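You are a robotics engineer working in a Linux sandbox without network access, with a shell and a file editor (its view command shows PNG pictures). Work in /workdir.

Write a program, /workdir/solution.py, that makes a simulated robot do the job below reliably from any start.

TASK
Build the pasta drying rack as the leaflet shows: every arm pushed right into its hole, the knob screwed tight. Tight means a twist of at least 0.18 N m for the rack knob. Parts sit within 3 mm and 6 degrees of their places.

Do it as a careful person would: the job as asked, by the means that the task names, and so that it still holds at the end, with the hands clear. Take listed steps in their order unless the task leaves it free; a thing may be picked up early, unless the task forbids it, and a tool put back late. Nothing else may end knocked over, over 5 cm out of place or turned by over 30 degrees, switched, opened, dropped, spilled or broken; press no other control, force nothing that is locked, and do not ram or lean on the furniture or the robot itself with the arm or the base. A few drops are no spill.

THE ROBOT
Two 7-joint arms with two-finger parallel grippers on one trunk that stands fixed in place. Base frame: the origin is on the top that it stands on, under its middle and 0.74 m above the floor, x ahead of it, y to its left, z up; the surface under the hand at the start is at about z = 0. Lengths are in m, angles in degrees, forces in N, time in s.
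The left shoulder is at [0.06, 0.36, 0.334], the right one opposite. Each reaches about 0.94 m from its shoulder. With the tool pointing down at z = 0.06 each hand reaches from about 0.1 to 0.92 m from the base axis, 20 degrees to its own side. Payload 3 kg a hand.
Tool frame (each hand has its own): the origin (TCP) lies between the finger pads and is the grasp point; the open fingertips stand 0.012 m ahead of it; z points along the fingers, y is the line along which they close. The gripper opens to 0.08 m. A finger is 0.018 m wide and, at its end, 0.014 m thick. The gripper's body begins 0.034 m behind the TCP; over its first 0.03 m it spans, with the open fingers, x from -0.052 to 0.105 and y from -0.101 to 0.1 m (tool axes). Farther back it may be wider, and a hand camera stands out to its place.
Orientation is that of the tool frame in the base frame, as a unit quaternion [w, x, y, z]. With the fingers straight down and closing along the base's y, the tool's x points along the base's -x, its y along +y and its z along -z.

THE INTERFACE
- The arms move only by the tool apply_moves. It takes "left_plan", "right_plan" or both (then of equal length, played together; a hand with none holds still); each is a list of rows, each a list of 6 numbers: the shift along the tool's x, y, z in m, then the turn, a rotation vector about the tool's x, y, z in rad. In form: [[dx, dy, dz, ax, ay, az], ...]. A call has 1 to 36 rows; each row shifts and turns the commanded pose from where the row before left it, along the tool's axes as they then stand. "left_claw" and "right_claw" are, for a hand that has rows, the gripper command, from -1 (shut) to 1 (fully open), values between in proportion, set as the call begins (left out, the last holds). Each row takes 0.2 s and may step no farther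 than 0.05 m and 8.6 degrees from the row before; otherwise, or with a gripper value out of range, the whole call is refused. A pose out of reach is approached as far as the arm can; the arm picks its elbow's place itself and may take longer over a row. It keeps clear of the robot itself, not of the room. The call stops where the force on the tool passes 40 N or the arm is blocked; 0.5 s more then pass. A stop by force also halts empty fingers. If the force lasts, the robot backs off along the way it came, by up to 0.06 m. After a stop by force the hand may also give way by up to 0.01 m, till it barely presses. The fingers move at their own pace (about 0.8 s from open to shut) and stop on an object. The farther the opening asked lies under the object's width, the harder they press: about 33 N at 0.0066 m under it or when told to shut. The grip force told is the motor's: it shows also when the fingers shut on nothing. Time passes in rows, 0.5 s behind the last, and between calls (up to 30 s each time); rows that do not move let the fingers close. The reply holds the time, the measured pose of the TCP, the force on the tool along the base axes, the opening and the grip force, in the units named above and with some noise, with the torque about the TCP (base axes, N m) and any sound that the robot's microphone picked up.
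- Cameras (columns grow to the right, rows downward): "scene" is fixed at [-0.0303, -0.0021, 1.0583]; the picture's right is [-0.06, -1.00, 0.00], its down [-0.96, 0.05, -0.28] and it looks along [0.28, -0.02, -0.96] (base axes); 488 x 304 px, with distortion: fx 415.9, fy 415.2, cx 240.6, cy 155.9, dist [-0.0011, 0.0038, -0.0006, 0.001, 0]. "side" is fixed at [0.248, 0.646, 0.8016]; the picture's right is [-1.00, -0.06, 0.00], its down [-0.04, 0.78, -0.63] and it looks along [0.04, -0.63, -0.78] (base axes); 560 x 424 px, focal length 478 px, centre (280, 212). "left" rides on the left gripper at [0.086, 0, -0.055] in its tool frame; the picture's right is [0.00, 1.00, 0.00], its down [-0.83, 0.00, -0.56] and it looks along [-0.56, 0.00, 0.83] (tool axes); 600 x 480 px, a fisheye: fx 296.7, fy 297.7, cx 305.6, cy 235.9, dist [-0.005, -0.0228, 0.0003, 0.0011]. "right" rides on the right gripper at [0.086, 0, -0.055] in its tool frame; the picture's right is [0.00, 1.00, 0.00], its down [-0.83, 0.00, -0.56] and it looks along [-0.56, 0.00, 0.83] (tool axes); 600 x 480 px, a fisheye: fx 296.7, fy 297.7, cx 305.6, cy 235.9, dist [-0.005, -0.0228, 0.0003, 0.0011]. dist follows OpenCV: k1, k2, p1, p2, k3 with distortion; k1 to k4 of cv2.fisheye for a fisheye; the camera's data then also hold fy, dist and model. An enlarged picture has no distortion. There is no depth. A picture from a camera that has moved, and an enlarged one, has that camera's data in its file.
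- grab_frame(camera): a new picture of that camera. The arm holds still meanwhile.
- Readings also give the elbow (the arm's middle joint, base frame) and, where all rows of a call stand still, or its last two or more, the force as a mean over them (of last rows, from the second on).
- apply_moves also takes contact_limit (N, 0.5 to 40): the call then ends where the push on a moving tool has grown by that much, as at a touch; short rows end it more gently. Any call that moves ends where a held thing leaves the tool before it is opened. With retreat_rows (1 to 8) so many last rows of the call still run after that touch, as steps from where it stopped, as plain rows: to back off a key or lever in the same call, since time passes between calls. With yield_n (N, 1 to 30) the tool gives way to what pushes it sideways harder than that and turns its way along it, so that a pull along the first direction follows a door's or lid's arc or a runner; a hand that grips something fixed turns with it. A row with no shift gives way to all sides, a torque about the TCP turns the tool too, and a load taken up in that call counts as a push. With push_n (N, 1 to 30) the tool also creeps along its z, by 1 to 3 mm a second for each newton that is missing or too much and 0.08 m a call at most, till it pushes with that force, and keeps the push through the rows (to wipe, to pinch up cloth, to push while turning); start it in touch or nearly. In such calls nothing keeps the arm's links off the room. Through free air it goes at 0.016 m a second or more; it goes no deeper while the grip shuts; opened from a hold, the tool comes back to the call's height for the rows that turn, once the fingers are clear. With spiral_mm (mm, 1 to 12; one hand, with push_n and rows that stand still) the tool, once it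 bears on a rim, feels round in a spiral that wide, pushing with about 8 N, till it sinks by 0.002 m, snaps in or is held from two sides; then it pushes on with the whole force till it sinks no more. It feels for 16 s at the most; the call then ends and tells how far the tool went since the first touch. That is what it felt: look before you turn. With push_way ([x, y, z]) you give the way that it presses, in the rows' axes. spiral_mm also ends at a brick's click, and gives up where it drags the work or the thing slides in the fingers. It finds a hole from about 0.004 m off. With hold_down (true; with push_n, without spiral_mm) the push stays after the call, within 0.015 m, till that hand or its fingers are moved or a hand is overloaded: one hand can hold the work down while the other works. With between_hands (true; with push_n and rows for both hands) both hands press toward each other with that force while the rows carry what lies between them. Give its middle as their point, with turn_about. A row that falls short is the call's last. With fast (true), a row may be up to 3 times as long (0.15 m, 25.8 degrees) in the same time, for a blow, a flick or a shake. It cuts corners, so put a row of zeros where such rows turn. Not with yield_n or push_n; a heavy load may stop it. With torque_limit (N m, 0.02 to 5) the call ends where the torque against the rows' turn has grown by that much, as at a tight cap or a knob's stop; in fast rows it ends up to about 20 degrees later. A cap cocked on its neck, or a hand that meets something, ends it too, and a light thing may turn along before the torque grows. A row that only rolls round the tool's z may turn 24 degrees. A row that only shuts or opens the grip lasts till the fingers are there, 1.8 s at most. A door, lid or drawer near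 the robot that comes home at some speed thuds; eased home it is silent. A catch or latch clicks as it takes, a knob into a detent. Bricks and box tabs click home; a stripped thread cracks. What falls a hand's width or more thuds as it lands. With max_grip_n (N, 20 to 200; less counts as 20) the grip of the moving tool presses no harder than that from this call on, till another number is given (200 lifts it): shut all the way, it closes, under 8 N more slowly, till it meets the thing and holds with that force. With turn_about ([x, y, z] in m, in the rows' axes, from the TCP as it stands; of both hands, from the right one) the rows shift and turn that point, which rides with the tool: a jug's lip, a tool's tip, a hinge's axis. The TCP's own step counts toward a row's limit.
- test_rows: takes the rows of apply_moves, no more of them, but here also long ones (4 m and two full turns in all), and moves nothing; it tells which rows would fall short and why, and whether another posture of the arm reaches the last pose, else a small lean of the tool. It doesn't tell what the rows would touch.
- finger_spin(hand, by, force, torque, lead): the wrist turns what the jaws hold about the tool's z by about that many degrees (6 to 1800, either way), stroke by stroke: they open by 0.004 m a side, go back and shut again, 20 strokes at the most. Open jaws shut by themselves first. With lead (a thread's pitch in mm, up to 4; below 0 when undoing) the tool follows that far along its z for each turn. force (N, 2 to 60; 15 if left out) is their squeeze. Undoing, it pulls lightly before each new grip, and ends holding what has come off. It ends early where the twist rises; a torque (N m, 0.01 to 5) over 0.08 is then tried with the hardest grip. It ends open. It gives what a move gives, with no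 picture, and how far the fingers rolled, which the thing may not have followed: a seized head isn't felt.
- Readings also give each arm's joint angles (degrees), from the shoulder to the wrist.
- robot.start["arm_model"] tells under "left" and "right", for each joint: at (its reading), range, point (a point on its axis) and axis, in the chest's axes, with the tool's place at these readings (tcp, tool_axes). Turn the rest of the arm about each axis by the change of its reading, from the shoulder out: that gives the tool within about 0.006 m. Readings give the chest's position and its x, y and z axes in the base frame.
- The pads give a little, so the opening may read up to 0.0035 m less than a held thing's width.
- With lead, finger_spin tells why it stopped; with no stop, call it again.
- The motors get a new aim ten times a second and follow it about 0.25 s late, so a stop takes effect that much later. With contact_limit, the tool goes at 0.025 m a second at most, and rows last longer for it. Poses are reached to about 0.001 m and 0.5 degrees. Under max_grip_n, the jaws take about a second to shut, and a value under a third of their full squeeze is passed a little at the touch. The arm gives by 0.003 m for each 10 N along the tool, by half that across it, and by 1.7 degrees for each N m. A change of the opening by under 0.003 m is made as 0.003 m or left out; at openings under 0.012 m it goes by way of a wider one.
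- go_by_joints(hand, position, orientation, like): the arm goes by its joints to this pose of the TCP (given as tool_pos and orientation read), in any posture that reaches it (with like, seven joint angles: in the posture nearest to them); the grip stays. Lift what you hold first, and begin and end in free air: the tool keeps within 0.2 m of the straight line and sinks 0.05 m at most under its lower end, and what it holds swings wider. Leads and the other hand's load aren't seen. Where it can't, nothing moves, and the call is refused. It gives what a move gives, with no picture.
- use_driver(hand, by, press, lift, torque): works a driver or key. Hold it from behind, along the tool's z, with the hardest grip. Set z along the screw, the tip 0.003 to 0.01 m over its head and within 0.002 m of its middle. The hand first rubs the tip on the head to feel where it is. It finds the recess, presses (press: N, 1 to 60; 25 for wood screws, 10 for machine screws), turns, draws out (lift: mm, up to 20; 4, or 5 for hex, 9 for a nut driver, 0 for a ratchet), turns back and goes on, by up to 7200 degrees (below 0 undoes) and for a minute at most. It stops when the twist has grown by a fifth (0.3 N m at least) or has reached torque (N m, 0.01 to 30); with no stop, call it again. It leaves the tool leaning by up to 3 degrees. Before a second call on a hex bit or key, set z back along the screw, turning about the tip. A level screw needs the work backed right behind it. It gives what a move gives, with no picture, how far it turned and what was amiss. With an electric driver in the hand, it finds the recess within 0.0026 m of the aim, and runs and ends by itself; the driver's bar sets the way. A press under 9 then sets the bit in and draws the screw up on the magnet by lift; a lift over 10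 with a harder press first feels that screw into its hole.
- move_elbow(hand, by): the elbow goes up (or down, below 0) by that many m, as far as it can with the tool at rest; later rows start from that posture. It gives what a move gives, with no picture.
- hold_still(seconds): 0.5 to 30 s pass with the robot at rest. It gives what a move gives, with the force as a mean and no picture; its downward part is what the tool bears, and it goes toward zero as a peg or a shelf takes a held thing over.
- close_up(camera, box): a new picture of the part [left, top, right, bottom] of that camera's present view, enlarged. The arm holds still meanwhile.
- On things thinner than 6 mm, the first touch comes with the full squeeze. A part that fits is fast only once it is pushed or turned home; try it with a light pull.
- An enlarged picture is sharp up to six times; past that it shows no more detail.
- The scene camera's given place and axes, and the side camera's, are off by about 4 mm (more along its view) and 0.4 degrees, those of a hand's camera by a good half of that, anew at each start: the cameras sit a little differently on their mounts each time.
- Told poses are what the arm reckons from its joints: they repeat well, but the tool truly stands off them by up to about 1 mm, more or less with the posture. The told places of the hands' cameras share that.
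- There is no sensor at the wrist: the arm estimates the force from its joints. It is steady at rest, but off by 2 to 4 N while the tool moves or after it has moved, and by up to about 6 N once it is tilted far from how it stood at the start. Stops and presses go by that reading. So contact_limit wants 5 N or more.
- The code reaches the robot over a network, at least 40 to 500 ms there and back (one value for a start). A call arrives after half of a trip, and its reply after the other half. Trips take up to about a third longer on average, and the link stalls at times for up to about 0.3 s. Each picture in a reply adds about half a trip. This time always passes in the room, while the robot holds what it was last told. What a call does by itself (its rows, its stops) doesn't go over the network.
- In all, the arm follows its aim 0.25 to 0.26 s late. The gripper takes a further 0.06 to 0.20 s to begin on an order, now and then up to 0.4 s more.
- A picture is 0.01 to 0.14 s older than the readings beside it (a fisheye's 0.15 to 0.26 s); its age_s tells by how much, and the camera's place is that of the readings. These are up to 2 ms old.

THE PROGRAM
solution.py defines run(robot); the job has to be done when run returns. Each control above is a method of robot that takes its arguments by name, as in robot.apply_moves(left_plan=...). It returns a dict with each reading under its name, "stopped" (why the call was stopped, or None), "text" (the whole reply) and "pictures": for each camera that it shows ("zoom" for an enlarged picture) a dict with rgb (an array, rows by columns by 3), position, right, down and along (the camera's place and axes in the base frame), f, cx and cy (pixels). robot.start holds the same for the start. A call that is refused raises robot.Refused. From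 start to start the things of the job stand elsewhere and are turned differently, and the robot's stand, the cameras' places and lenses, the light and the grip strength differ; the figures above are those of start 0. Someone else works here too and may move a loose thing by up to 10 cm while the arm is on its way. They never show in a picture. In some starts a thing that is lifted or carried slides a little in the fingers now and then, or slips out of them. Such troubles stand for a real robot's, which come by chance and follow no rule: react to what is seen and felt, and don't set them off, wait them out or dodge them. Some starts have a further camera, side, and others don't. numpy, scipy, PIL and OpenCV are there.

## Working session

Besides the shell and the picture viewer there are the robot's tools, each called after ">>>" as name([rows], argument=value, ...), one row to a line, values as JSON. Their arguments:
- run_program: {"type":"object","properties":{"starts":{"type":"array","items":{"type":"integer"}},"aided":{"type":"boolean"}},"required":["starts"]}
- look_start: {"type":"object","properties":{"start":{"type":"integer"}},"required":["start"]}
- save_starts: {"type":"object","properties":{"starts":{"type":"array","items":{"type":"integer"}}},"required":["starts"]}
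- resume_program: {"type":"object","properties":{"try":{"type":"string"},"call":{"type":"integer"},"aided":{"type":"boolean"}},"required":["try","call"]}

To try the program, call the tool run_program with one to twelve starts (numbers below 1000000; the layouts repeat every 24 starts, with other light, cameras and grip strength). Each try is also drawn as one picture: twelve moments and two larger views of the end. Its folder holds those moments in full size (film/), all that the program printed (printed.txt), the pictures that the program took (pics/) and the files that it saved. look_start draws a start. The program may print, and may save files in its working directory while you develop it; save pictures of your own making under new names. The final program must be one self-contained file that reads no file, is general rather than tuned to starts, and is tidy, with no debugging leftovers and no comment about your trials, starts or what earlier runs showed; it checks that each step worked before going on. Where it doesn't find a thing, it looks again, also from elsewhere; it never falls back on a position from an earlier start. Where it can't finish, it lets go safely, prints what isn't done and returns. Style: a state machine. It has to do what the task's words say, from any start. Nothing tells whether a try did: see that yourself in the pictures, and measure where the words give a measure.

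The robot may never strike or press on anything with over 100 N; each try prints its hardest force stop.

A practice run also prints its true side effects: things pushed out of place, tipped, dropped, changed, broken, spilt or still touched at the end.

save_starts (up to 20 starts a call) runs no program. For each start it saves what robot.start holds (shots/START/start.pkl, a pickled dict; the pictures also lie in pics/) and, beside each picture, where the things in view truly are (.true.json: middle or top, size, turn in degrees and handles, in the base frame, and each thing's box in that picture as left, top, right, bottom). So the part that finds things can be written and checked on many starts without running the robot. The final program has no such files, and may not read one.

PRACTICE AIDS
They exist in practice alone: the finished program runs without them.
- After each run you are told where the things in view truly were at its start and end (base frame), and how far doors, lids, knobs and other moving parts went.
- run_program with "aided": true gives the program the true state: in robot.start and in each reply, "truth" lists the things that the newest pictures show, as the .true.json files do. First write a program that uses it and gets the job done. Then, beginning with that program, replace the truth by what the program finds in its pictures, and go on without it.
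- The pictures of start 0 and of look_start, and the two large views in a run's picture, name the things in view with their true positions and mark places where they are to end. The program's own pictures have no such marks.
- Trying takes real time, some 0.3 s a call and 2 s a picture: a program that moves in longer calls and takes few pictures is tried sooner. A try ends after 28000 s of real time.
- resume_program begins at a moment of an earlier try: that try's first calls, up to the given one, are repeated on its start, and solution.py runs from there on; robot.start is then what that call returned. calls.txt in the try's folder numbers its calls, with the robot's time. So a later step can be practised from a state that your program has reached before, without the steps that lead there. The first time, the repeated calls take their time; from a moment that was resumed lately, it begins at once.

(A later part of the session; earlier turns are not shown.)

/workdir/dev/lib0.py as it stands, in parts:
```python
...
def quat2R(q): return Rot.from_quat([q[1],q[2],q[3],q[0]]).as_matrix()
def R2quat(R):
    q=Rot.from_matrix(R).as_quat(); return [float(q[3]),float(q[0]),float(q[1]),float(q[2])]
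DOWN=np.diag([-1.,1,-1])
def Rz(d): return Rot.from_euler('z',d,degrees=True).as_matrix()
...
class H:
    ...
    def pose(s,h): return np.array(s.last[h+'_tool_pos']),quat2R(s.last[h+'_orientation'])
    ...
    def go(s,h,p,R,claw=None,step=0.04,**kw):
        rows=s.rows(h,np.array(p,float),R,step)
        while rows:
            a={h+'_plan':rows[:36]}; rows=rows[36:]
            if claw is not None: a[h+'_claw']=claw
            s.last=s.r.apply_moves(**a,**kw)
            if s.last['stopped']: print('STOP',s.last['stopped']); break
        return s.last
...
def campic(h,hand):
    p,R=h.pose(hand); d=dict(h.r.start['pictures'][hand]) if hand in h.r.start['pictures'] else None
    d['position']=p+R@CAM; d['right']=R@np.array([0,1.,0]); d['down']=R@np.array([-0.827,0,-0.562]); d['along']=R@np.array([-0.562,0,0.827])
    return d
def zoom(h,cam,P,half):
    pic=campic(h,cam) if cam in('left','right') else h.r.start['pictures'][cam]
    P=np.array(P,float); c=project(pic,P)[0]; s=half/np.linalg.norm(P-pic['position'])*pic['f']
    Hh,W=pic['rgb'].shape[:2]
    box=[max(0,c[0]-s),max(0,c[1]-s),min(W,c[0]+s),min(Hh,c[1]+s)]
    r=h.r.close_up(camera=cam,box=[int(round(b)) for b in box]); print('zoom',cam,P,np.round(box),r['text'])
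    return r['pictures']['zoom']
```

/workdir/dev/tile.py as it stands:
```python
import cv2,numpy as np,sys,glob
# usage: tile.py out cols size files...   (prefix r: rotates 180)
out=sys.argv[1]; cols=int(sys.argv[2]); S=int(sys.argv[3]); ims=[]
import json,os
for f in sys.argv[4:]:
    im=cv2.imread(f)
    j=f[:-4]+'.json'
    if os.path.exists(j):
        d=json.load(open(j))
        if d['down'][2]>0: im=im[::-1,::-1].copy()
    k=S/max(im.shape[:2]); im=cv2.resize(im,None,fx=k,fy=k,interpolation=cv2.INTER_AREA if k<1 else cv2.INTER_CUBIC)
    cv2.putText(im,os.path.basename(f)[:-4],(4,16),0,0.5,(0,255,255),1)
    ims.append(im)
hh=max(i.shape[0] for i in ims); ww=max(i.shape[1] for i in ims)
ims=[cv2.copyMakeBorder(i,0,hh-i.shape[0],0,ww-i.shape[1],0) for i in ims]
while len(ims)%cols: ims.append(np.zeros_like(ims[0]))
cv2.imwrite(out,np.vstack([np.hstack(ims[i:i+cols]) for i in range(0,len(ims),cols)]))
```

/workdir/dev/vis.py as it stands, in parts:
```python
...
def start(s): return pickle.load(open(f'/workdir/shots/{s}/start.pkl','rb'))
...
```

```bash
cd /workdir; cat dev/lib0.py > solution.py; cat >> solution.py <<'E'
def run(robot):
    h=H(robot)
    np.set_printoptions(precision=4,suppress=True)
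    def pj(a,n=''): 
        L=h.last; print(n,a,L['time'],L[a+'_tool_pos'],np.degrees(Rot.from_matrix(quat2R(L[a+'_orientation'])@DOWN.T).as_rotvec()).round(2),'F',L[a+'_force'],'M',L[a+'_moment'],'w',L[a+'_width'],L[a+'_gripper_force'],L['stopped'],[l for l in L['text'].split('\n') if 'sound' in l or 'heard' in l])
    def rel(a,d,w=(0,0,0),n=1,**kw):
        p,R=h.pose(a); row=[*map(float,R.T@np.array(d)/n),*map(float,R.T@np.radians(w)/n)]
        h.last=robot.apply_moves(**{a+'_plan':[row]*n},**kw); pj(a,f'rel {d} {w}')
    def still(a,t=0.5): h.last=robot.hold_still(seconds=t); pj(a,'still')
    S=np.array([0.29,-0.016,0])
    h.go('left',[0.4,0.4,0.35],DOWN)
    h.go('right',S+[0,0,0.33],DOWN); pj('right'); still('right'); still('right'); still('right',2)
    for d in ([0.0003,0,0],[0.0003,0,0],[-0.0006,0,0],[0,0.0003,0],[0,-0.0003,0],[0,0,0.0003],[0,0,-0.0003]):
        rel('right',d); still('right')
    h.go('right',S+[0,0,0.262],DOWN,step=0.02); pj('right')
    rel('right',[0,0,0],right_claw=-1); still('right')
    for k in range(3): rel('right',[0,0,0],[0,0,15],n=3)
    print([t for t in h.last.get('truth',[]) if 'stand' in t['name']] if isinstance(h.last.get('truth'),list) else h.last.get('truth'))
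    r=robot.grab_frame(camera='scene'); print([t for t in r['truth'] if 'stand' in t['name']])
    for k in range(5): rel('right',[0,0,0.002]); 
    still('right',1)
    rel('right',[0,0,0],[0,0,45],n=6)
    rel('right',[0.07,0,0],n=6)
    still('right',1)
    r=robot.grab_frame(camera='scene'); print([t for t in r['truth'] if 'stand' in t['name']])
    for k in range(5): rel('right',[0,0,-0.002]); 
    rel('right',[0,0,0],right_claw=1)
    rel('right',[0,0,0.08],n=3)
    print(h.last['text'])
E
```

```text
(no output)
```

>>> run_program(starts=[19], aided=true)

```text
start 19: the program ran to its end; ended at 56 s after 43 calls; force stops 0; side effects: none; picture: runs/007_start19/film.png
truly, at the start (base frame, m): pasta rack stand middle [0.29, -0.016, 0.141], turned -179.0 degrees; green rack hub middle [0.146, 0.134, 0.013], turned 118.0 degrees; rack arm middle [0.39, 0.34, 0.024], turned 0.0 degrees; rack arm middle [0.396, -0.234, 0.024], turned 2.0 degrees; rack arm middle [0.39, 0.3, 0.024], turned 0.0 degrees; rack arm middle [0.397, -0.273, 0.024], turned 2.0 degrees; rack spacer middle [0.251, -0.23, 0.019], turned -111.0 degrees; white rack hub middle [0.248, 0.33, 0.021], turned -60.0 degrees; rack arm middle [0.39, 0.26, 0.024], turned 0.0 degrees; rack arm middle [0.398, -0.313, 0.024], turned 2.0 degrees; rack arm middle [0.39, 0.22, 0.024], turned 0.0 degrees; rack arm middle [0.4, -0.353, 0.024], turned 2.0 degrees; rack spacer middle [0.361, -0.192, 0.016], turned 17.0 degrees; red rack hub middle [0.248, 0.24, 0.021], turned -30.0 degrees; rack arm middle [0.39, 0.18, 0.024], turned 0.0 degrees; rack arm middle [0.401, -0.393, 0.024], turned 2.0 degrees
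truly, at the end (base frame, m): pasta rack stand middle [0.359, -0.016, 0.141], turned -90.0 degrees; green rack hub middle [0.146, 0.134, 0.013], turned 118.0 degrees; rack arm middle [0.39, 0.34, 0.024], turned 0.0 degrees; rack arm middle [0.396, -0.234, 0.024], turned 2.0 degrees; rack arm middle [0.39, 0.3, 0.024], turned 0.0 degrees; rack arm middle [0.397, -0.273, 0.024], turned 2.0 degrees; rack spacer middle [0.251, -0.23, 0.019], turned -111.0 degrees; white rack hub middle [0.248, 0.33, 0.021], turned -60.0 degrees; rack arm middle [0.39, 0.26, 0.024], turned 0.0 degrees; rack arm middle [0.398, -0.313, 0.024], turned 2.0 degrees; rack arm middle [0.39, 0.22, 0.024], turned 0.0 degrees; rack arm middle [0.4, -0.353, 0.024], turned 2.0 degrees; rack spacer middle [0.361, -0.192, 0.016], turned 17.0 degrees; red rack hub middle [0.248, 0.24, 0.021], turned -30.0 degrees; rack arm middle [0.39, 0.18, 0.024], turned 0.0 degrees; rack arm middle [0.401, -0.393, 0.024], turned 2.0 degrees
3 None []
still right 41.2 [0.2892, -0.0166, 0.2678] [ 0.    0.   45.03] F [2.9, 0.7, -16.1] M [-0.18, 0.26, -0.04] w 0.0099 44.9 None []
rel [0, 0, 0] [0, 0, 45] right 43.2 [0.2898, -0.0168, 0.2676] [ 0.13  0.25 89.84] F [0.0, -1.2, -14.6] M [-0.14, 0.07, -0.19] w 0.0099 44.1 None []
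rel [0.07, 0, 0] (0, 0, 0) right 45.2 [0.3599, -0.0167, 0.2716] [ 0.13  0.13 89.92] F [1.8, 0.8, -13.8] M [-0.08, 0.34, 0.15] w 0.0099 45.4 None []
still right 47.0 [0.3595, -0.0167, 0.2717] [ 0.13  0.13 89.92] F [2.2, 1.2, -14.0] M [-0.24, 0.22, 0.07] w 0.0099 44.7 None []
[{'name': 'pasta rack stand', 'centre': [0.359, -0.016, 0.149], 'size': [0.17, 0.17, 0.281], 'yaw': -90.0, 'tilt': 0, 'foot_top_z': [0.008, 0.29]}]
rel [0, 0, -0.002] (0, 0, 0) right 48.4 [0.3595, -0.017, 0.2702] [ 0.13  0.38 89.92] F [2.6, 1.0, -14.8] M [-0.17, 0.41, 0.05] w 0.0099 45.4 None []
rel [0, 0, -0.002] (0, 0, 0) right 49.4 [0.36, -0.0163, 0.2685] [ 0.13  0.25 89.92] F [2.7, 0.9, -14.9] M [-0.19, 0.41, 0.15] w 0.0099 44.8 None []
rel [0, 0, -0.002] (0, 0, 0) right 50.4 [0.3597, -0.0165, 0.2663] [ 0.13  0.13 89.92] F [2.3, 0.6, -14.8] M [-0.21, 0.06, 0.05] w 0.0099 44.9 None []
rel [0, 0, -0.002] (0, 0, 0) right 51.4 [0.3599, -0.0165, 0.2639] [ 0.13  0.38 89.92] F [1.2, -0.2, -13.3] M [-0.04, 0.2, -0.06] w 0.0099 45.1 None []
rel [0, 0, -0.002] (0, 0, 0) right 52.4 [0.3595, -0.0164, 0.2631] [ 0.13  0.13 89.92] F [0.8, 0.0, -10.3] M [-0.13, 0.16, -0.15] w 0.0099 45.1 None []
rel [0, 0, 0] (0, 0, 0) right 54.1 [0.3598, -0.0166, 0.2625] [ 0.   -0.13 89.84] F [1.4, 1.9, -0.2] M [-0.25, 0.11, 0.14] w 0.0796 0.2 None []
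rel [0, 0, 0.08] (0, 0, 0) right 55.6 [0.3596, -0.0167, 0.3426] [ 0.   -0.13 89.84] F [1.6, 0.7, 0.9] M [-0.11, 0.36, 0.01] w 0.0796 0.0 None []
time: 55.6
left_tool_pos: [0.3998, 0.4, 0.3499]
left_orientation: [0.0, 0.0, 1.0, 0.0]
left_force: [1.0, -1.3, 1.6]
left_moment: [0.24, 0.16, 0.04]
left_width: 0.0799
left_gripper_force: 0.0
left_joint angles: [0.2, -38.5, -6.1, 151.6, -4.2, 66.8, -3.0]
left_elbow: [-0.073, 0.3689, 0.632]
right_tool_pos: [0.3596, -0.0167, 0.3426]
right_orientation: [0.001, -0.706, 0.708, 0.0]
right_force: [1.6, 0.7, 0.9]
right_moment: [-0.11, 0.36, 0.01]
right_width: 0.0796
right_gripper_force: 0.0
right_joint angles: [40.7, -16.5, 7.7, 134.9, 2.5, 61.3, -42.9]
right_elbow: [0.044, -0.3591, 0.66]
right joints allow a turn about the tool's z of: [170.0, -170.0]
chest position: [-0.0, 0.0001, 0.334]
chest axes: [[1.0, 0.0, 0.0], [0.0, 1.0, 0.0], [0.0, 0.0, 1.0]]
```

```bash
cd /workdir; head -45 runs/007_start19/printed.txt | cut -c1-190
```

```text
 right 3.8 [0.2894, -0.0166, 0.3301] [ 0.   -0.11  0.  ] F [1.9, 0.1, 0.4] M [-0.17, 0.19, -0.07] w 0.0799 0.2 None []
still right 5.1 [0.2898, -0.0166, 0.3301] [0. 0. 0.] F [2.0, 0.3, 0.2] M [-0.2, 0.21, -0.09] w 0.0799 0.0 None []
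still right 6.4 [0.2898, -0.0166, 0.3301] [0. 0. 0.] F [1.9, 0.2, 0.3] M [-0.2, 0.19, -0.09] w 0.0799 0.1 None []
still right 9.2 [0.2898, -0.0166, 0.3301] [0. 0. 0.] F [2.0, 0.1, 0.3] M [-0.17, 0.21, -0.08] w 0.0799 0.1 None []
rel [0.0003, 0, 0] (0, 0, 0) right 10.2 [0.2898, -0.0166, 0.3301] [0. 0. 0.] F [1.9, 0.2, 0.4] M [-0.2, 0.2, -0.06] w 0.0799 0.1 None []
still right 11.5 [0.2898, -0.0166, 0.3301] [0. 0. 0.] F [1.8, 0.2, 0.5] M [-0.18, 0.19, -0.07] w 0.0799 0.1 None []
rel [0.0003, 0, 0] (0, 0, 0) right 12.4 [0.2899, -0.0166, 0.3301] [0. 0. 0.] F [1.7, 0.2, 0.4] M [-0.21, 0.19, -0.08] w 0.0799 0.0 None []
still right 13.7 [0.2898, -0.0166, 0.3301] [0. 0. 0.] F [1.8, 0.2, 0.4] M [-0.21, 0.19, -0.07] w 0.0799 0.0 None []
rel [-0.0006, 0, 0] (0, 0, 0) right 14.7 [0.2898, -0.0166, 0.3301] [0. 0. 0.] F [1.9, 0.3, 0.4] M [-0.22, 0.2, -0.08] w 0.0799 0.2 None []
still right 16.0 [0.2899, -0.0166, 0.3301] [0. 0. 0.] F [1.7, 0.2, 0.4] M [-0.22, 0.19, -0.1] w 0.0799 0.1 None []
rel [0, 0.0003, 0] (0, 0, 0) right 17.1 [0.2899, -0.0157, 0.33] [ 0.   -0.11  0.  ] F [2.5, 0.2, 1.0] M [-0.19, 0.25, 0.02] w 0.0799 0.0 None []
still right 18.4 [0.2899, -0.0161, 0.33] [0. 0. 0.] F [2.6, 0.2, 0.8] M [-0.23, 0.27, 0.01] w 0.0799 0.1 None []
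rel [0, -0.0003, 0] (0, 0, 0) right 19.4 [0.2899, -0.0161, 0.33] [0. 0. 0.] F [2.5, 0.1, 0.9] M [-0.23, 0.3, 0.02] w 0.0799 0.0 None []
still right 20.7 [0.2899, -0.0161, 0.33] [0. 0. 0.] F [2.5, 0.2, 0.7] M [-0.22, 0.3, -0.02] w 0.0799 0.0 None []
rel [0, 0, 0.0003] (0, 0, 0) right 21.7 [0.2899, -0.0161, 0.33] [0. 0. 0.] F [2.6, 0.3, 0.7] M [-0.23, 0.3, 0.0] w 0.0799 0.0 None []
still right 23.0 [0.2899, -0.0161, 0.33] [0. 0. 0.] F [2.4, 0.3, 0.6] M [-0.24, 0.26, 0.01] w 0.0799 0.0 None []
rel [0, 0, -0.0003] (0, 0, 0) right 24.0 [0.2899, -0.0161, 0.33] [0. 0. 0.] F [2.7, 0.3, 0.7] M [-0.25, 0.31, 0.02] w 0.0799 0.1 None []
still right 25.3 [0.2899, -0.0161, 0.33] [0. 0. 0.] F [2.2, 0.2, 0.9] M [-0.24, 0.25, 0.0] w 0.0799 0.0 None []
 right 26.9 [0.2893, -0.0163, 0.2622] [0. 0. 0.] F [3.2, -0.3, 0.2] M [-0.09, 0.37, -0.02] w 0.0799 0.1 None []
rel [0, 0, 0] (0, 0, 0) right 28.5 [0.2896, -0.0163, 0.2621] [0.   0.   0.34] F [2.9, 0.6, 0.0] M [-0.09, 0.25, 0.1] w 0.0099 45.3 None []
still right 29.8 [0.2896, -0.0163, 0.2621] [0.   0.   0.34] F [3.0, 0.3, 0.0] M [-0.07, 0.26, 0.11] w 0.0099 44.7 None []
rel [0, 0, 0] [0, 0, 15] right 31.2 [0.2894, -0.0163, 0.2625] [ 0.    0.   14.25] F [0.8, -0.6, 3.5] M [0.05, 0.33, -0.14] w 0.0099 44.9 None []
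rel [0, 0, 0] [0, 0, 15] right 32.6 [0.2893, -0.0166, 0.2624] [ 0.   -0.12 29.43] F [2.5, -0.3, -0.2] M [-0.09, 0.13, -0.23] w 0.0109 45.0 None []
rel [0, 0, 0] [0, 0, 15] right 34.0 [0.2895, -0.0161, 0.2624] [ 0.    0.   44.52] F [0.6, 0.3, 0.3] M [-0.15, 0.09, -0.42] w 0.0116 45.3 None []
[{'name': 'pasta rack stand', 'centre': [0.289, -0.016, 0.141], 'size': [0.17, 0.17, 0.281], 'yaw': -147.0, 'tilt': 0, 'foot_top_z': [0.0, 0.281]}]
[{'name': 'pasta rack stand', 'centre': [0.29, -0.016, 0.141], 'size': [0.17, 0.17, 0.281], 'yaw': -147.0, 'tilt': 0, 'foot_top_z': [0.0, 0.281]}]
rel [0, 0, 0.002] (0, 0, 0) right 35.5 [0.2893, -0.0165, 0.2625] [ 0.    0.   44.52] F [0.0, -0.6, -4.1] M [0.08, 0.32, -0.22] w 0.0116 45.1 None []
rel [0, 0, 0.002] (0, 0, 0) right 36.4 [0.289, -0.017, 0.2631] [ 0.    0.12 44.92] F [-0.8, -1.8, -8.4] M [0.14, 0.22, 0.03] w 0.0099 45.2 None []
rel [0, 0, 0.002] (0, 0, 0) right 37.4 [0.2891, -0.0168, 0.2638] [ 0.    0.12 45.03] F [1.5, 0.0, -14.3] M [-0.1, 0.32, -0.05] w 0.0099 44.5 None []
rel [0, 0, 0.002] (0, 0, 0) right 38.4 [0.2895, -0.0166, 0.266] [ 0.    0.   45.03] F [2.4, 0.2, -15.0] M [0.0, 0.29, -0.07] w 0.0099 45.1 None []
rel [0, 0, 0.002] (0, 0, 0) right 39.4 [0.2893, -0.0166, 0.2678] [ 0.   -0.12 45.03] F [2.8, 0.8, -15.9] M [-0.11, 0.22, 0.0] w 0.0099 44.3 None []
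still right 41.2 [0.2892, -0.0166, 0.2678] [ 0.    0.   45.03] F [2.9, 0.7, -16.1] M [-0.18, 0.26, -0.04] w 0.0099 44.9 None []
rel [0, 0, 0] [0, 0, 45] right 43.2 [0.2898, -0.0168, 0.2676] [ 0.13  0.25 89.84] F [0.0, -1.2, -14.6] M [-0.14, 0.07, -0.19] w 0.0099 44.1 None []
rel [0.07, 0, 0] (0, 0, 0) right 45.2 [0.3599, -0.0167, 0.2716] [ 0.13  0.13 89.92] F [1.8, 0.8, -13.8] M [-0.08, 0.34, 0.15] w 0.0099 45.4 None []
still right 47.0 [0.3595, -0.0167, 0.2717] [ 0.13  0.13 89.92] F [2.2, 1.2, -14.0] M [-0.24, 0.22, 0.07] w 0.0099 44.7 None []
[{'name': 'pasta rack stand', 'centre': [0.359, -0.016, 0.149], 'size': [0.17, 0.17, 0.281], 'yaw': -90.0, 'tilt': 0, 'foot_top_z': [0.008, 0.29]}]
rel [0, 0, -0.002] (0, 0, 0) right 48.4 [0.3595, -0.017, 0.2702] [ 0.13  0.38 89.92] F [2.6, 1.0, -14.8] M [-0.17, 0.41, 0.05] w 0.0099 45.4 None []
rel [0, 0, -0.002] (0, 0, 0) right 49.4 [0.36, -0.0163, 0.2685] [ 0.13  0.25 89.92] F [2.7, 0.9, -14.9] M [-0.19, 0.41, 0.15] w 0.0099 44.8 None []
rel [0, 0, -0.002] (0, 0, 0) right 50.4 [0.3597, -0.0165, 0.2663] [ 0.13  0.13 89.92] F [2.3, 0.6, -14.8] M [-0.21, 0.06, 0.05] w 0.0099 44.9 None []
rel [0, 0, -0.002] (0, 0, 0) right 51.4 [0.3599, -0.0165, 0.2639] [ 0.13  0.38 89.92] F [1.2, -0.2, -13.3] M [-0.04, 0.2, -0.06] w 0.0099 45.1 None []
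rel [0, 0, -0.002] (0, 0, 0) right 52.4 [0.3595, -0.0164, 0.2631] [ 0.13  0.13 89.92] F [0.8, 0.0, -10.3] M [-0.13, 0.16, -0.15] w 0.0099 45.1 None []
rel [0, 0, 0] (0, 0, 0) right 54.1 [0.3598, -0.0166, 0.2625] [ 0.   -0.13 89.84] F [1.4, 1.9, -0.2] M [-0.25, 0.11, 0.14] w 0.0796 0.2 None []
rel [0, 0, 0.08] (0, 0, 0) right 55.6 [0.3596, -0.0167, 0.3426] [ 0.   -0.13 89.84] F [1.6, 0.7, 0.9] M [-0.11, 0.36, 0.01] w 0.0796 0.0 None []
time: 55.6
left_tool_pos: [0.3998, 0.4, 0.3499]
```

```bash
cd /workdir; cat >> dev/lib0.py <<'E'
np.set_printoptions(precision=4,suppress=True,linewidth=200)
class X(H):
    def pj(s,a,n=''):
        L=s.last; extra=[l for l in L['text'].split('\n') if not any(l.startswith(k) for k in('time','left','right','chest'))]
        print(n,a,L['time'],L[a+'_tool_pos'],np.degrees(Rot.from_matrix(quat2R(L[a+'_orientation'])@DOWN.T).as_rotvec()).round(1),'F',L[a+'_force'],'M',L[a+'_moment'],'w',L[a+'_width'],L[a+'_gripper_force'],extra)
    def row(s,a,d,w=(0,0,0),n=1):
        p,R=s.pose(a); return [[*map(float,R.T@np.array(d)/n),*map(float,R.T@np.radians(w)/n)]]*n
    def rel(s,a,d,w=(0,0,0),n=1,**kw):
        s.last=s.r.apply_moves(**{a+'_plan':s.row(a,d,w,n)},**kw); s.pj(a,f'rel {d} {w}')
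    def still(s,a,t=0.5): s.last=s.r.hold_still(seconds=t); s.pj(a,'still')
    def jump(s,a,p,R,like=None):
        kw={'like':like} if like else {}
        s.last=s.r.go_by_joints(hand=a,position=[float(x) for x in p],orientation=R2quat(R),**kw); s.pj(a,'jump')
    def fine(s,a,p,R,**kw):
        s.go(a,p,R,**kw); s.last=s.r.hold_still(seconds=0.5); s.pj(a,'fine')
    def truth(s,key):
        r=s.r.grab_frame(camera='scene'); print([(t['name'],t['centre'],t['yaw'],t['tilt']) for t in r['truth'] if key(t)])
E
cat dev/lib0.py > solution.py; cat >> solution.py <<'E'
def run(robot):
    h=X(robot)
    S=np.array([0.29,-0.016,0]); G=np.array([0.146,0.134,0])
    h.go('left',[0.4,0.45,0.35],DOWN)
    R=Rz(28+45+90)@DOWN
    h.go('right',[0.35,0.0,0.36],Rz(80)@DOWN)
    h.go('right',G+[0,0,0.36],R)
    h.fine('right',G+[0,0,0.10],R)
    zoom(h,'right',G+[0,0,0.02],0.045)
    h.fine('right',G+[0,0,0.023],R,step=0.02)
    zoom(h,'right',G+[0,0,0.02],0.045)
    h.rel('right',[0,0,0],right_claw=-1)
    h.go('right',G+[0,0,0.33],R)
    R=Rz(1+45)@DOWN
    h.fine('right',S+[0,0,0.33],R)
    zoom(h,'right',S+[0,0,0.33],0.04)
    robot.grab_frame(camera='right')
    h.fine('right',S+[0,0,0.306],R)
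    h.rel('right',[0,0,-0.025],n=5,contact_limit=6)
    zoom(h,'right',h.pose('right')[0],0.04)
    h.truth(lambda t:'green' in t['name'] or 'stand' in t['name'])
E
```

```text
(no output)
```

>>> run_program(starts=[19], aided=true)

```text
start 19: the program ran to its end; ended at 30 s after 20 calls; force stops 0; side effects: rack hub0 is still touched; picture: runs/008_start19/film.png
truly, at the start (base frame, m): pasta rack stand middle [0.29, -0.016, 0.141], turned -179.0 degrees; green rack hub middle [0.146, 0.134, 0.013], turned 118.0 degrees; rack arm middle [0.39, 0.34, 0.024], turned 0.0 degrees; rack arm middle [0.396, -0.234, 0.024], turned 2.0 degrees; rack arm middle [0.39, 0.3, 0.024], turned 0.0 degrees; rack arm middle [0.397, -0.273, 0.024], turned 2.0 degrees; rack spacer middle [0.251, -0.23, 0.019], turned -111.0 degrees; white rack hub middle [0.248, 0.33, 0.021], turned -60.0 degrees; rack arm middle [0.39, 0.26, 0.024], turned 0.0 degrees; rack arm middle [0.398, -0.313, 0.024], turned 2.0 degrees; rack arm middle [0.39, 0.22, 0.024], turned 0.0 degrees; rack arm middle [0.4, -0.353, 0.024], turned 2.0 degrees; rack spacer middle [0.361, -0.192, 0.016], turned 17.0 degrees; red rack hub middle [0.248, 0.24, 0.021], turned -30.0 degrees; rack arm middle [0.39, 0.18, 0.024], turned 0.0 degrees; rack arm middle [0.401, -0.393, 0.024], turned 2.0 degrees
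truly, at the end (base frame, m): pasta rack stand middle [0.29, -0.016, 0.141], turned -179.0 degrees; green rack hub middle [0.291, -0.016, 0.279], turned 0.0 degrees; rack arm middle [0.39, 0.34, 0.024], turned 0.0 degrees; rack arm middle [0.396, -0.234, 0.024], turned 2.0 degrees; rack arm middle [0.39, 0.3, 0.024], turned 0.0 degrees; rack arm middle [0.397, -0.273, 0.024], turned 2.0 degrees; rack spacer middle [0.251, -0.23, 0.019], turned -111.0 degrees; white rack hub middle [0.248, 0.33, 0.021], turned -60.0 degrees; rack arm middle [0.39, 0.26, 0.024], turned 0.0 degrees; rack arm middle [0.398, -0.313, 0.024], turned 2.0 degrees; rack arm middle [0.39, 0.22, 0.024], turned 0.0 degrees; rack arm middle [0.4, -0.353, 0.024], turned 2.0 degrees; rack spacer middle [0.361, -0.192, 0.016], turned 17.0 degrees; red rack hub middle [0.248, 0.24, 0.021], turned -30.0 degrees; rack arm middle [0.39, 0.18, 0.024], turned 0.0 degrees; rack arm middle [0.401, -0.393, 0.024], turned 2.0 degrees
fine right 11.2 [0.145, 0.133, 0.1008] [  0.2   0.  162.9] F [2.5, -0.2, 0.3] M [0.04, 0.33, -0.06] w 0.0799 0.1 []
zoom right [0.146 0.134 0.02 ] [220. 142. 387. 308.] 3.37 times; it has an f, cx and cy of its own
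fine right 14.5 [0.1466, 0.1342, 0.0227] [  0.2   0.  162.9] F [1.3, 0.5, 1.9] M [0.04, 0.08, 0.0] w 0.0799 0.1 []
zoom right [0.146 0.134 0.02 ] [178. 222. 435. 479.] 1.56 times; it has an f, cx and cy of its own
rel [0, 0, 0] (0, 0, 0) right 16.7 [0.1466, 0.1342, 0.0226] [  0.2   0.  162.9] F [1.2, 0.5, 1.9] M [0.06, 0.09, 0.01] w 0.0564 45.4 []
fine right 24.3 [0.29, -0.0154, 0.331] [ 0.1 -0.2 46.2] F [2.9, 0.2, 0.7] M [-0.01, 0.46, 0.06] w 0.0564 45.2 []
zoom right [ 0.29  -0.016  0.33 ] [188. 237. 420. 469.] 1.83 times; it has an f, cx and cy of its own
fine right 27.5 [0.2901, -0.0164, 0.3061] [ 0.  -0.1 45.6] F [1.9, -0.2, 0.7] M [0.06, 0.33, 0.11] w 0.0564 45.1 []
rel [0, 0, -0.025] (0, 0, 0) right 29.4 [0.29, -0.0164, 0.2877] [ 0.   0.  45.6] F [1.0, -1.5, 1.2] M [0.18, 0.08, 0.06] w 0.0564 45.2 ["stopped in row 5 (right hand): the force on the tool changed by as much as was asked; the commanded pose now lies on the row's line, as far along as the tool got"]
zoom right [ 0.29   -0.0164  0.2877] [189. 240. 422. 473.] 1.79 times; it has an f, cx and cy of its own
[('pasta rack stand', [0.29, -0.016, 0.141], -179.0, 0), ('green rack hub', [0.291, -0.016, 0.279], 0.0, 2)]
```

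```bash
cd /workdir; python3 dev/tile.py dev/v.png 3 600 $(ls runs/008_start19/pics/*.png | grep -v 000_); cat runs/008_start19/calls.txt | tail -8
```

```text
13 24.3 s hold_still
14 24.6 s close_up
15 25.0 s grab_frame
16 26.2 s apply_moves
17 27.5 s hold_still
18 29.4 s apply_moves
19 29.6 s close_up
20 30.1 s grab_frame
```

View /workdir/dev/v.png

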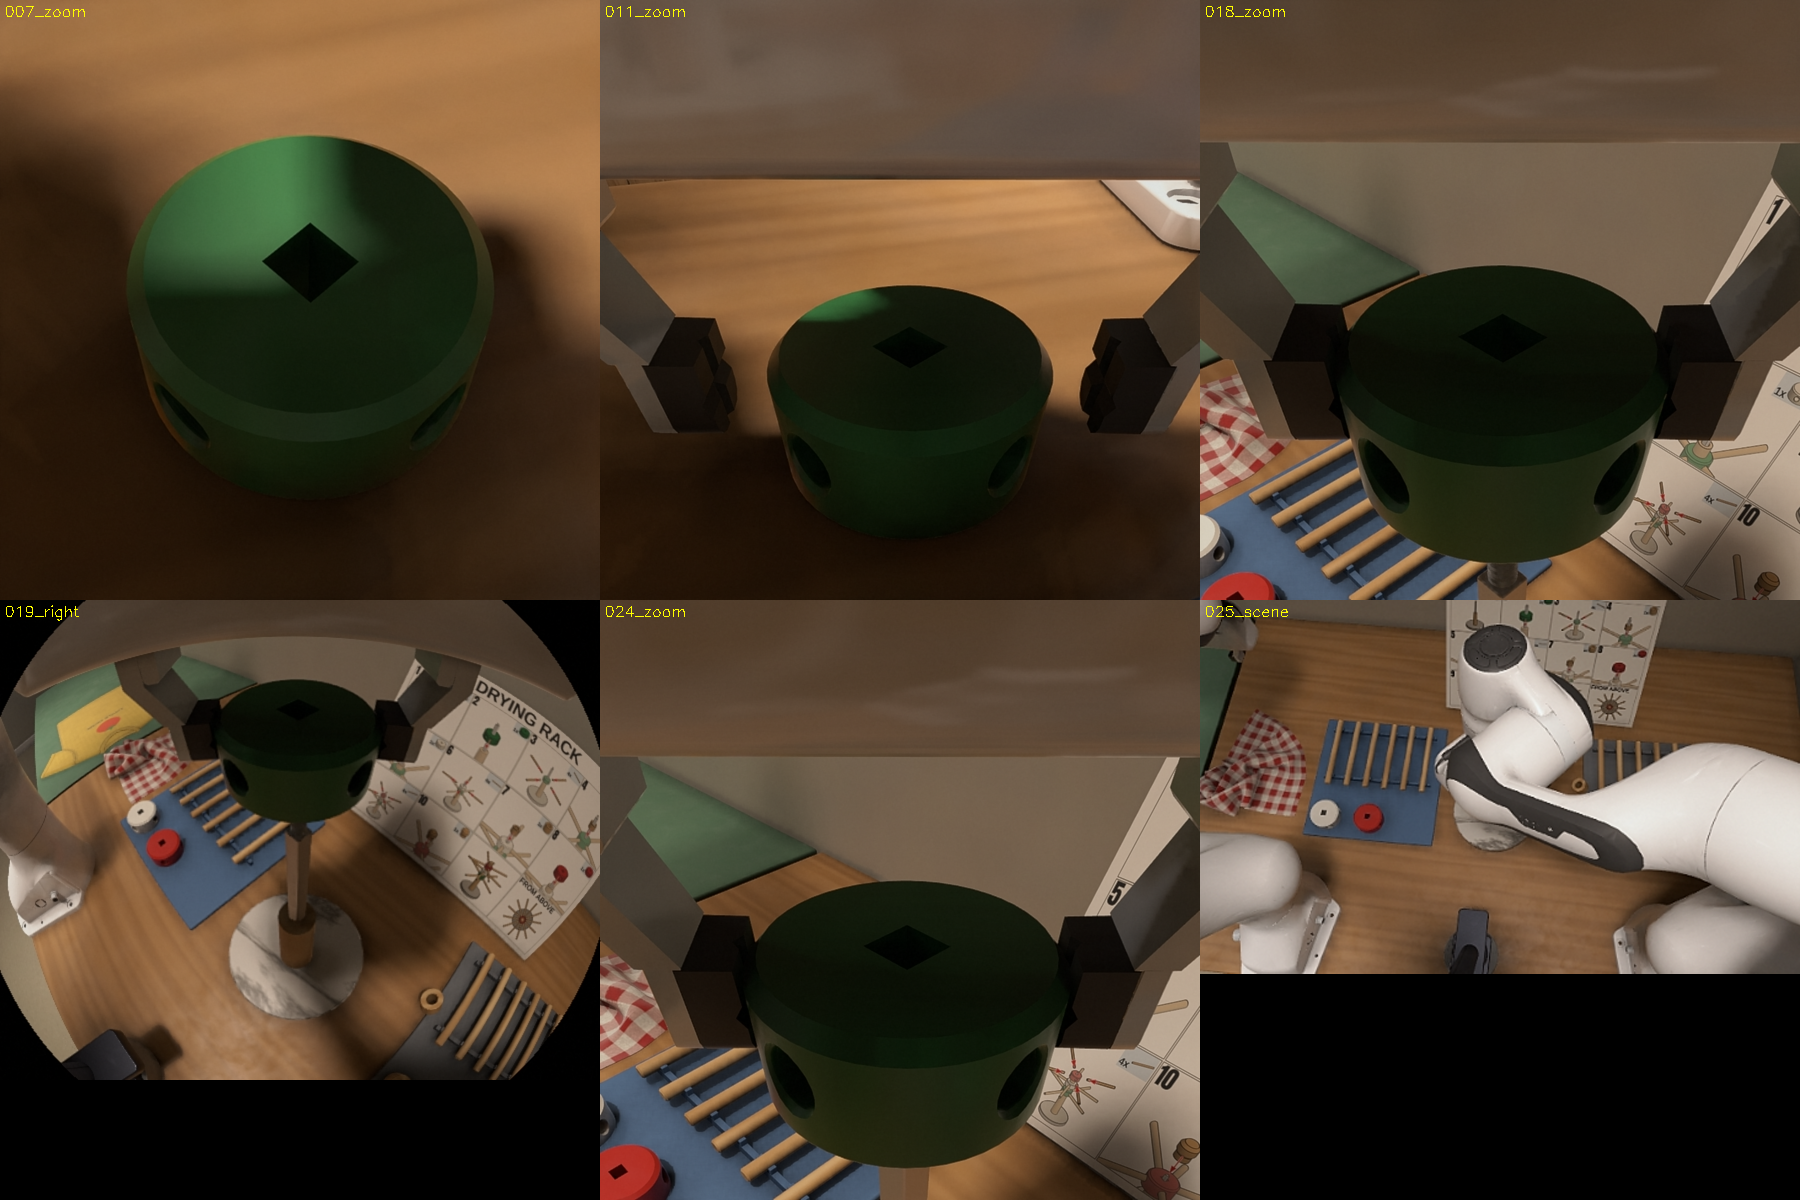

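```bash
cd /workdir; cat dev/lib0.py > solution.py; cat >> solution.py <<'E'
def run(robot):
    h=X(robot)
    S=np.array([0.29,-0.016,0]); T=lambda t:'green' in t['name'] or 'stand' in t['name']
    h.still('right')
    for k in range(5):
        h.rel('right',[0,0,-0.002])
    h.truth(T)
    h.rel('right',[0,0,-0.025],n=5,contact_limit=10)
    h.truth(T)
    zoom(h,'right',h.pose('right')[0],0.04)
    h.rel('right',[0,0,0],right_claw=1)
    h.truth(T)
    h.rel('right',[0,0,0.08],n=3)
    h.truth(T)
    h.go('right',[0.33,-0.25,0.36],DOWN)
    h.go('left',[0.29,0.12,0.22],Rz(-90)@DOWN)
    h.still('left')
    zoom(h,'left',S+[0,0,0.165],0.04)
E
```

```text
(no output)
```

>>> resume_program(try="008_start19", call=20, aided=true)

```text
start 19: the program crashed; ended at 39 s after 9 calls; force stops 0; side effects: rack hub0 is still touched; picture: runs/009_start19/film.png
truly, at the start (base frame, m): pasta rack stand middle [0.29, -0.016, 0.141], turned -179.0 degrees; green rack hub middle [0.146, 0.134, 0.013], turned 118.0 degrees; rack arm middle [0.39, 0.34, 0.024], turned 0.0 degrees; rack arm middle [0.396, -0.234, 0.024], turned 2.0 degrees; rack arm middle [0.39, 0.3, 0.024], turned 0.0 degrees; rack arm middle [0.397, -0.273, 0.024], turned 2.0 degrees; rack spacer middle [0.251, -0.23, 0.019], turned -111.0 degrees; white rack hub middle [0.248, 0.33, 0.021], turned -60.0 degrees; rack arm middle [0.39, 0.26, 0.024], turned 0.0 degrees; rack arm middle [0.398, -0.313, 0.024], turned 2.0 degrees; rack arm middle [0.39, 0.22, 0.024], turned 0.0 degrees; rack arm middle [0.4, -0.353, 0.024], turned 2.0 degrees; rack spacer middle [0.361, -0.192, 0.016], turned 17.0 degrees; red rack hub middle [0.248, 0.24, 0.021], turned -30.0 degrees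; rack arm middle [0.39, 0.18, 0.024], turned 0.0 degrees; rack arm middle [0.401, -0.393, 0.024], turned 2.0 degrees
truly, at the end (base frame, m): pasta rack stand middle [0.29, -0.016, 0.141], turned -179.0 degrees; green rack hub middle [0.29, -0.016, 0.245], turned 0.0 degrees; rack arm middle [0.39, 0.34, 0.024], turned 0.0 degrees; rack arm middle [0.396, -0.234, 0.024], turned 2.0 degrees; rack arm middle [0.39, 0.3, 0.024], turned 0.0 degrees; rack arm middle [0.397, -0.273, 0.024], turned 2.0 degrees; rack spacer middle [0.251, -0.23, 0.019], turned -111.0 degrees; white rack hub middle [0.248, 0.33, 0.021], turned -60.0 degrees; rack arm middle [0.39, 0.26, 0.024], turned 0.0 degrees; rack arm middle [0.398, -0.313, 0.024], turned 2.0 degrees; rack arm middle [0.39, 0.22, 0.024], turned 0.0 degrees; rack arm middle [0.4, -0.353, 0.024], turned 2.0 degrees; rack spacer middle [0.361, -0.192, 0.016], turned 17.0 degrees; red rack hub middle [0.248, 0.24, 0.021], turned -30.0 degrees; rack arm middle [0.39, 0.18, 0.024], turned 0.0 degrees; rack arm middle [0.401, -0.393, 0.024], turned 2.0 degrees
still right 31.6 [0.29, -0.0163, 0.2881] [ 0.  -0.1 45.8] F [1.4, -1.4, 0.7] M [0.14, 0.09, 0.04] w 0.0564 44.4 []
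rel [0, 0, -0.002] (0, 0, 0) right 32.5 [0.29, -0.0163, 0.288] [ 0.  -0.1 45.8] F [0.6, -2.0, 3.7] M [0.11, 0.08, 0.05] w 0.0564 44.9 []
rel [0, 0, -0.002] (0, 0, 0) right 33.5 [0.2899, -0.0164, 0.2843] [ 0.   0.  45.8] F [1.2, -2.1, 0.1] M [0.06, 0.23, 0.12] w 0.0564 44.9 []
rel [0, 0, -0.002] (0, 0, 0) right 34.6 [0.2897, -0.0163, 0.2824] [ 0.   0.  45.8] F [1.4, -0.9, 0.6] M [0.05, 0.34, 0.1] w 0.0564 45.3 []
rel [0, 0, -0.002] (0, 0, 0) right 35.6 [0.2898, -0.0166, 0.28] [ 0.  -0.1 45.8] F [2.1, -0.8, -0.1] M [0.07, 0.37, 0.04] w 0.0564 44.8 []
rel [0, 0, -0.002] (0, 0, 0) right 36.6 [0.2896, -0.0166, 0.2788] [ 0.  -0.1 45.8] F [1.8, -0.9, 0.4] M [-0.03, 0.18, 0.19] w 0.0564 44.6 []
[('pasta rack stand', [0.29, -0.016, 0.141], -179.0, 0), ('green rack hub', [0.29, -0.016, 0.269], 0.0, 2)]
rel [0, 0, -0.025] (0, 0, 0) right 38.8 [0.2894, -0.0166, 0.2543] [ 0.  -0.1 45.8] F [-2.9, -1.6, 2.5] M [-0.11, 0.14, 0.03] w 0.0564 44.7 []
[('pasta rack stand', [0.29, -0.016, 0.141], -179.0, 0), ('green rack hub', [0.29, -0.016, 0.245], 0.0, 2)]
Traceback (most recent call last):
  File "solution.py", line 78, in run
    zoom(h,'right',h.pose('right')[0],0.04)
    ~~~~^^^^^^^^^^^^^^^^^^^^^^^^^^^^^^^^^^^
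  File "solution.py", line 46, in zoom
    pic=campic(h,cam) if cam in('left','right') else h.r.start['pictures'][cam]
        ~~~~~~^^^^^^^
  File "solution.py", line 43, in campic
    d['position']=p+R@CAM; d['right']=R@np.array([0,1.,0]); d['down']=R@np.array([-0.827,0,-0.562]); d['along']=R@np.array([-0.562,0,0.827])
    ~^^^^^^^^^^^^
TypeError: 'NoneType' object does not support item assignment
```

```bash
cd /workdir; python3 - <<'E'
s=open('dev/lib0.py').read()
s=s.replace("d=dict(h.r.start['pictures'][hand]) if hand in h.r.start['pictures'] else None","d=dict(f=296.7,fy=297.7,cx=305.6,cy=235.9,dist=[-0.005,-0.0228,0.0003,0.0011],model='fisheye',rgb=np.zeros((480,600,3)))")
open('dev/lib0.py','w').write(s)
E
cat dev/lib0.py > solution.py; cat >> solution.py <<'E'
def run(robot):
    h=X(robot)
    S=np.array([0.29,-0.016,0]); T=lambda t:'green' in t['name'] or 'stand' in t['name']
    zoom(h,'right',h.pose('right')[0],0.04)
    h.rel('right',[0,0,0],right_claw=1)
    h.truth(T)
    h.rel('right',[0,0,0.08],n=3)
    h.truth(T)
    h.go('right',[0.396,-0.234,0.33],DOWN)
    # pick both dowels
    for a,P,yaw in (('right',[0.396,-0.234,0.028],2),('left',[0.39,0.14,0.028],0)):
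        P=np.array(P); R=Rz(yaw)@DOWN
        h.go(a,P+[0,0,0.3],R,claw=-0.2)
        h.fine(a,P+[0,0,0.06],R)
        zoom(h,a,P,0.09)
        h.fine(a,P,R,step=0.02)
        h.rel(a,[0,0,0],**{a+'_claw':-1})
        h.go(a,P+[0,0,0.06],R); h.still(a)
        robot.grab_frame(camera=a)
        sg=1 if a=='left' else -1
        h.go(a,[0.36,-0.016+sg*0.2,0.2],R)
        R=Rz(1-90*sg)@DOWN
        h.fine(a,S+Rz(1)@[0,sg*0.115,0.167],R)
        robot.grab_frame(camera=a)
        zoom(h,a,S+[0,sg*0.04,0.163],0.03)
    h.truth(lambda t:t['centre'][2]>0.1)
E
```

```text
(no output)
```

>>> resume_program(try="009_start19", call=29, aided=true)

```text
start 19: the program ran to its end; ended at 86 s after 37 calls; force stops 0; side effects: rack arm1 is still touched; rack arm10 is still touched; picture: runs/010_start19/film.png
truly, at the start (base frame, m): pasta rack stand middle [0.29, -0.016, 0.141], turned -179.0 degrees; green rack hub middle [0.146, 0.134, 0.013], turned 118.0 degrees; rack arm middle [0.39, 0.34, 0.024], turned 0.0 degrees; rack arm middle [0.396, -0.234, 0.024], turned 2.0 degrees; rack arm middle [0.39, 0.3, 0.024], turned 0.0 degrees; rack arm middle [0.397, -0.273, 0.024], turned 2.0 degrees; rack spacer middle [0.251, -0.23, 0.019], turned -111.0 degrees; white rack hub middle [0.248, 0.33, 0.021], turned -60.0 degrees; rack arm middle [0.39, 0.26, 0.024], turned 0.0 degrees; rack arm middle [0.398, -0.313, 0.024], turned 2.0 degrees; rack arm middle [0.39, 0.22, 0.024], turned 0.0 degrees; rack arm middle [0.4, -0.353, 0.024], turned 2.0 degrees; rack spacer middle [0.361, -0.192, 0.016], turned 17.0 degrees; red rack hub middle [0.248, 0.24, 0.021], turned -30.0 degrees; rack arm middle [0.39, 0.18, 0.024], turned 0.0 degrees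; rack arm middle [0.401, -0.393, 0.024], turned 2.0 degrees
truly, at the end (base frame, m): pasta rack stand middle [0.29, -0.016, 0.141], turned -179.0 degrees; green rack hub middle [0.29, -0.016, 0.163], turned 1.0 degrees; rack arm middle [0.39, 0.341, 0.024], turned 0.0 degrees; rack arm middle [0.291, -0.132, 0.162], turned 91.0 degrees; rack arm middle [0.39, 0.301, 0.024], turned 0.0 degrees; rack arm middle [0.397, -0.274, 0.024], turned 2.0 degrees; rack spacer middle [0.251, -0.231, 0.019], turned -111.0 degrees; white rack hub middle [0.248, 0.33, 0.021], turned -60.0 degrees; rack arm middle [0.39, 0.261, 0.024], turned 0.0 degrees; rack arm middle [0.398, -0.314, 0.024], turned 2.0 degrees; rack arm middle [0.39, 0.221, 0.024], turned 0.0 degrees; rack arm middle [0.4, -0.354, 0.024], turned 2.0 degrees; rack spacer middle [0.361, -0.192, 0.016], turned 17.0 degrees; red rack hub middle [0.248, 0.24, 0.021], turned -30.0 degrees; rack arm middle [0.39, 0.181, 0.024], turned 0.0 degrees; rack arm middle [0.401, -0.394, 0.024], turned 2.0 degrees
zoom right [ 0.2893 -0.0168  0.2543] [189. 240. 422. 473.] 1.79 times; it has an f, cx and cy of its own
rel [0, 0, 0] (0, 0, 0) right 41.4 [0.2893, -0.0168, 0.254] [ 0.  -0.1 45.8] F [1.1, 0.2, 0.1] M [-0.12, 0.16, 0.01] w 0.0796 0.0 []
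[('pasta rack stand', [0.29, -0.016, 0.141], -179.0, 0), ('green rack hub', [0.29, -0.016, 0.163], 1.0, 0)]
rel [0, 0, 0.08] (0, 0, 0) right 43.1 [0.2904, -0.0168, 0.3333] [ 0.  -0.1 45.8] F [-0.3, -1.1, -1.1] M [-0.22, -0.01, -0.21] w 0.0796 0.0 []
[('pasta rack stand', [0.29, -0.016, 0.141], -179.0, 0), ('green rack hub', [0.29, -0.016, 0.163], 1.0, 0)]
fine right 50.8 [0.3965, -0.2337, 0.0882] [-0.1 -0.2  2.3] F [1.2, 0.2, 0.7] M [-0.1, 0.29, 0.11] w 0.0323 0.0 []
zoom right [ 0.396 -0.234  0.028] [119.  62. 492. 434.] 1.09 times; it has an f, cx and cy of its own
fine right 54.1 [0.3961, -0.2344, 0.0283] [0.1 0.1 1.9] F [1.2, 0.2, 0.5] M [-0.02, 0.18, 0.03] w 0.0323 0.1 []
rel [0, 0, 0] (0, 0, 0) right 55.5 [0.3961, -0.2343, 0.0282] [0.1 0.1 1.9] F [1.3, 0.2, 0.4] M [-0.04, 0.19, 0.08] w 0.0105 44.8 []
still right 58.0 [0.3962, -0.2335, 0.0883] [0.1 0.1 1.9] F [2.5, -0.1, -0.1] M [0.04, 0.3, -0.06] w 0.0105 45.5 []
fine right 64.4 [0.2916, -0.1312, 0.1669] [-0.3 -0.4 91. ] F [2.7, -0.3, 0.4] M [0.01, 0.28, 0.08] w 0.0105 45.4 []
zoom right [ 0.29  -0.056  0.163] [254. 369. 358. 472.] 3.53 times; it has an f, cx and cy of its own
fine left 71.0 [0.3893, 0.139, 0.0886] [0. 0. 0.] F [0.9, -1.0, 0.9] M [0.17, 0.2, 0.15] w 0.0316 0.0 []
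zoom left [0.39  0.14  0.028] [123.  65. 492. 435.] 1.10 times; it has an f, cx and cy of its own
fine left 74.3 [0.3905, 0.141, 0.0272] [0. 0. 0.] F [2.1, 0.0, 1.8] M [0.12, 0.15, 0.02] w 0.0316 0.0 []
rel [0, 0, 0] (0, 0, 0) left 75.7 [0.3905, 0.1408, 0.0272] [0. 0. 0.] F [2.3, 0.7, 1.3] M [0.03, 0.2, 0.03] w 0.0105 44.8 []
still left 78.2 [0.3899, 0.14, 0.0882] [0. 0. 0.] F [0.6, -1.4, 0.6] M [0.11, 0.02, 0.04] w 0.0105 45.2 []
fine left 84.7 [0.2883, 0.0993, 0.1671] [  0.3   0.3 -88.9] F [0.9, -0.8, 1.3] M [0.2, 0.11, 0.06] w 0.0105 45.0 []
zoom left [0.29  0.024 0.163] [254. 369. 358. 473.] 3.48 times; it has an f, cx and cy of its own
[('pasta rack stand', [0.29, -0.016, 0.141], -179.0, 0), ('green rack hub', [0.29, -0.016, 0.163], 1.0, 0), ('rack arm', [0.291, -0.132, 0.162], 91.0, 2)]
```

```bash
cd /workdir; python3 dev/tile.py dev/v.png 4 500 $(ls runs/010_start19/pics/*.png | grep -v 000_ | grep -v scene| tail -12); cat runs/010_start19/calls.txt | tail -3
```

```text
64 85.0 s grab_frame
65 85.4 s close_up
66 85.8 s grab_frame
```

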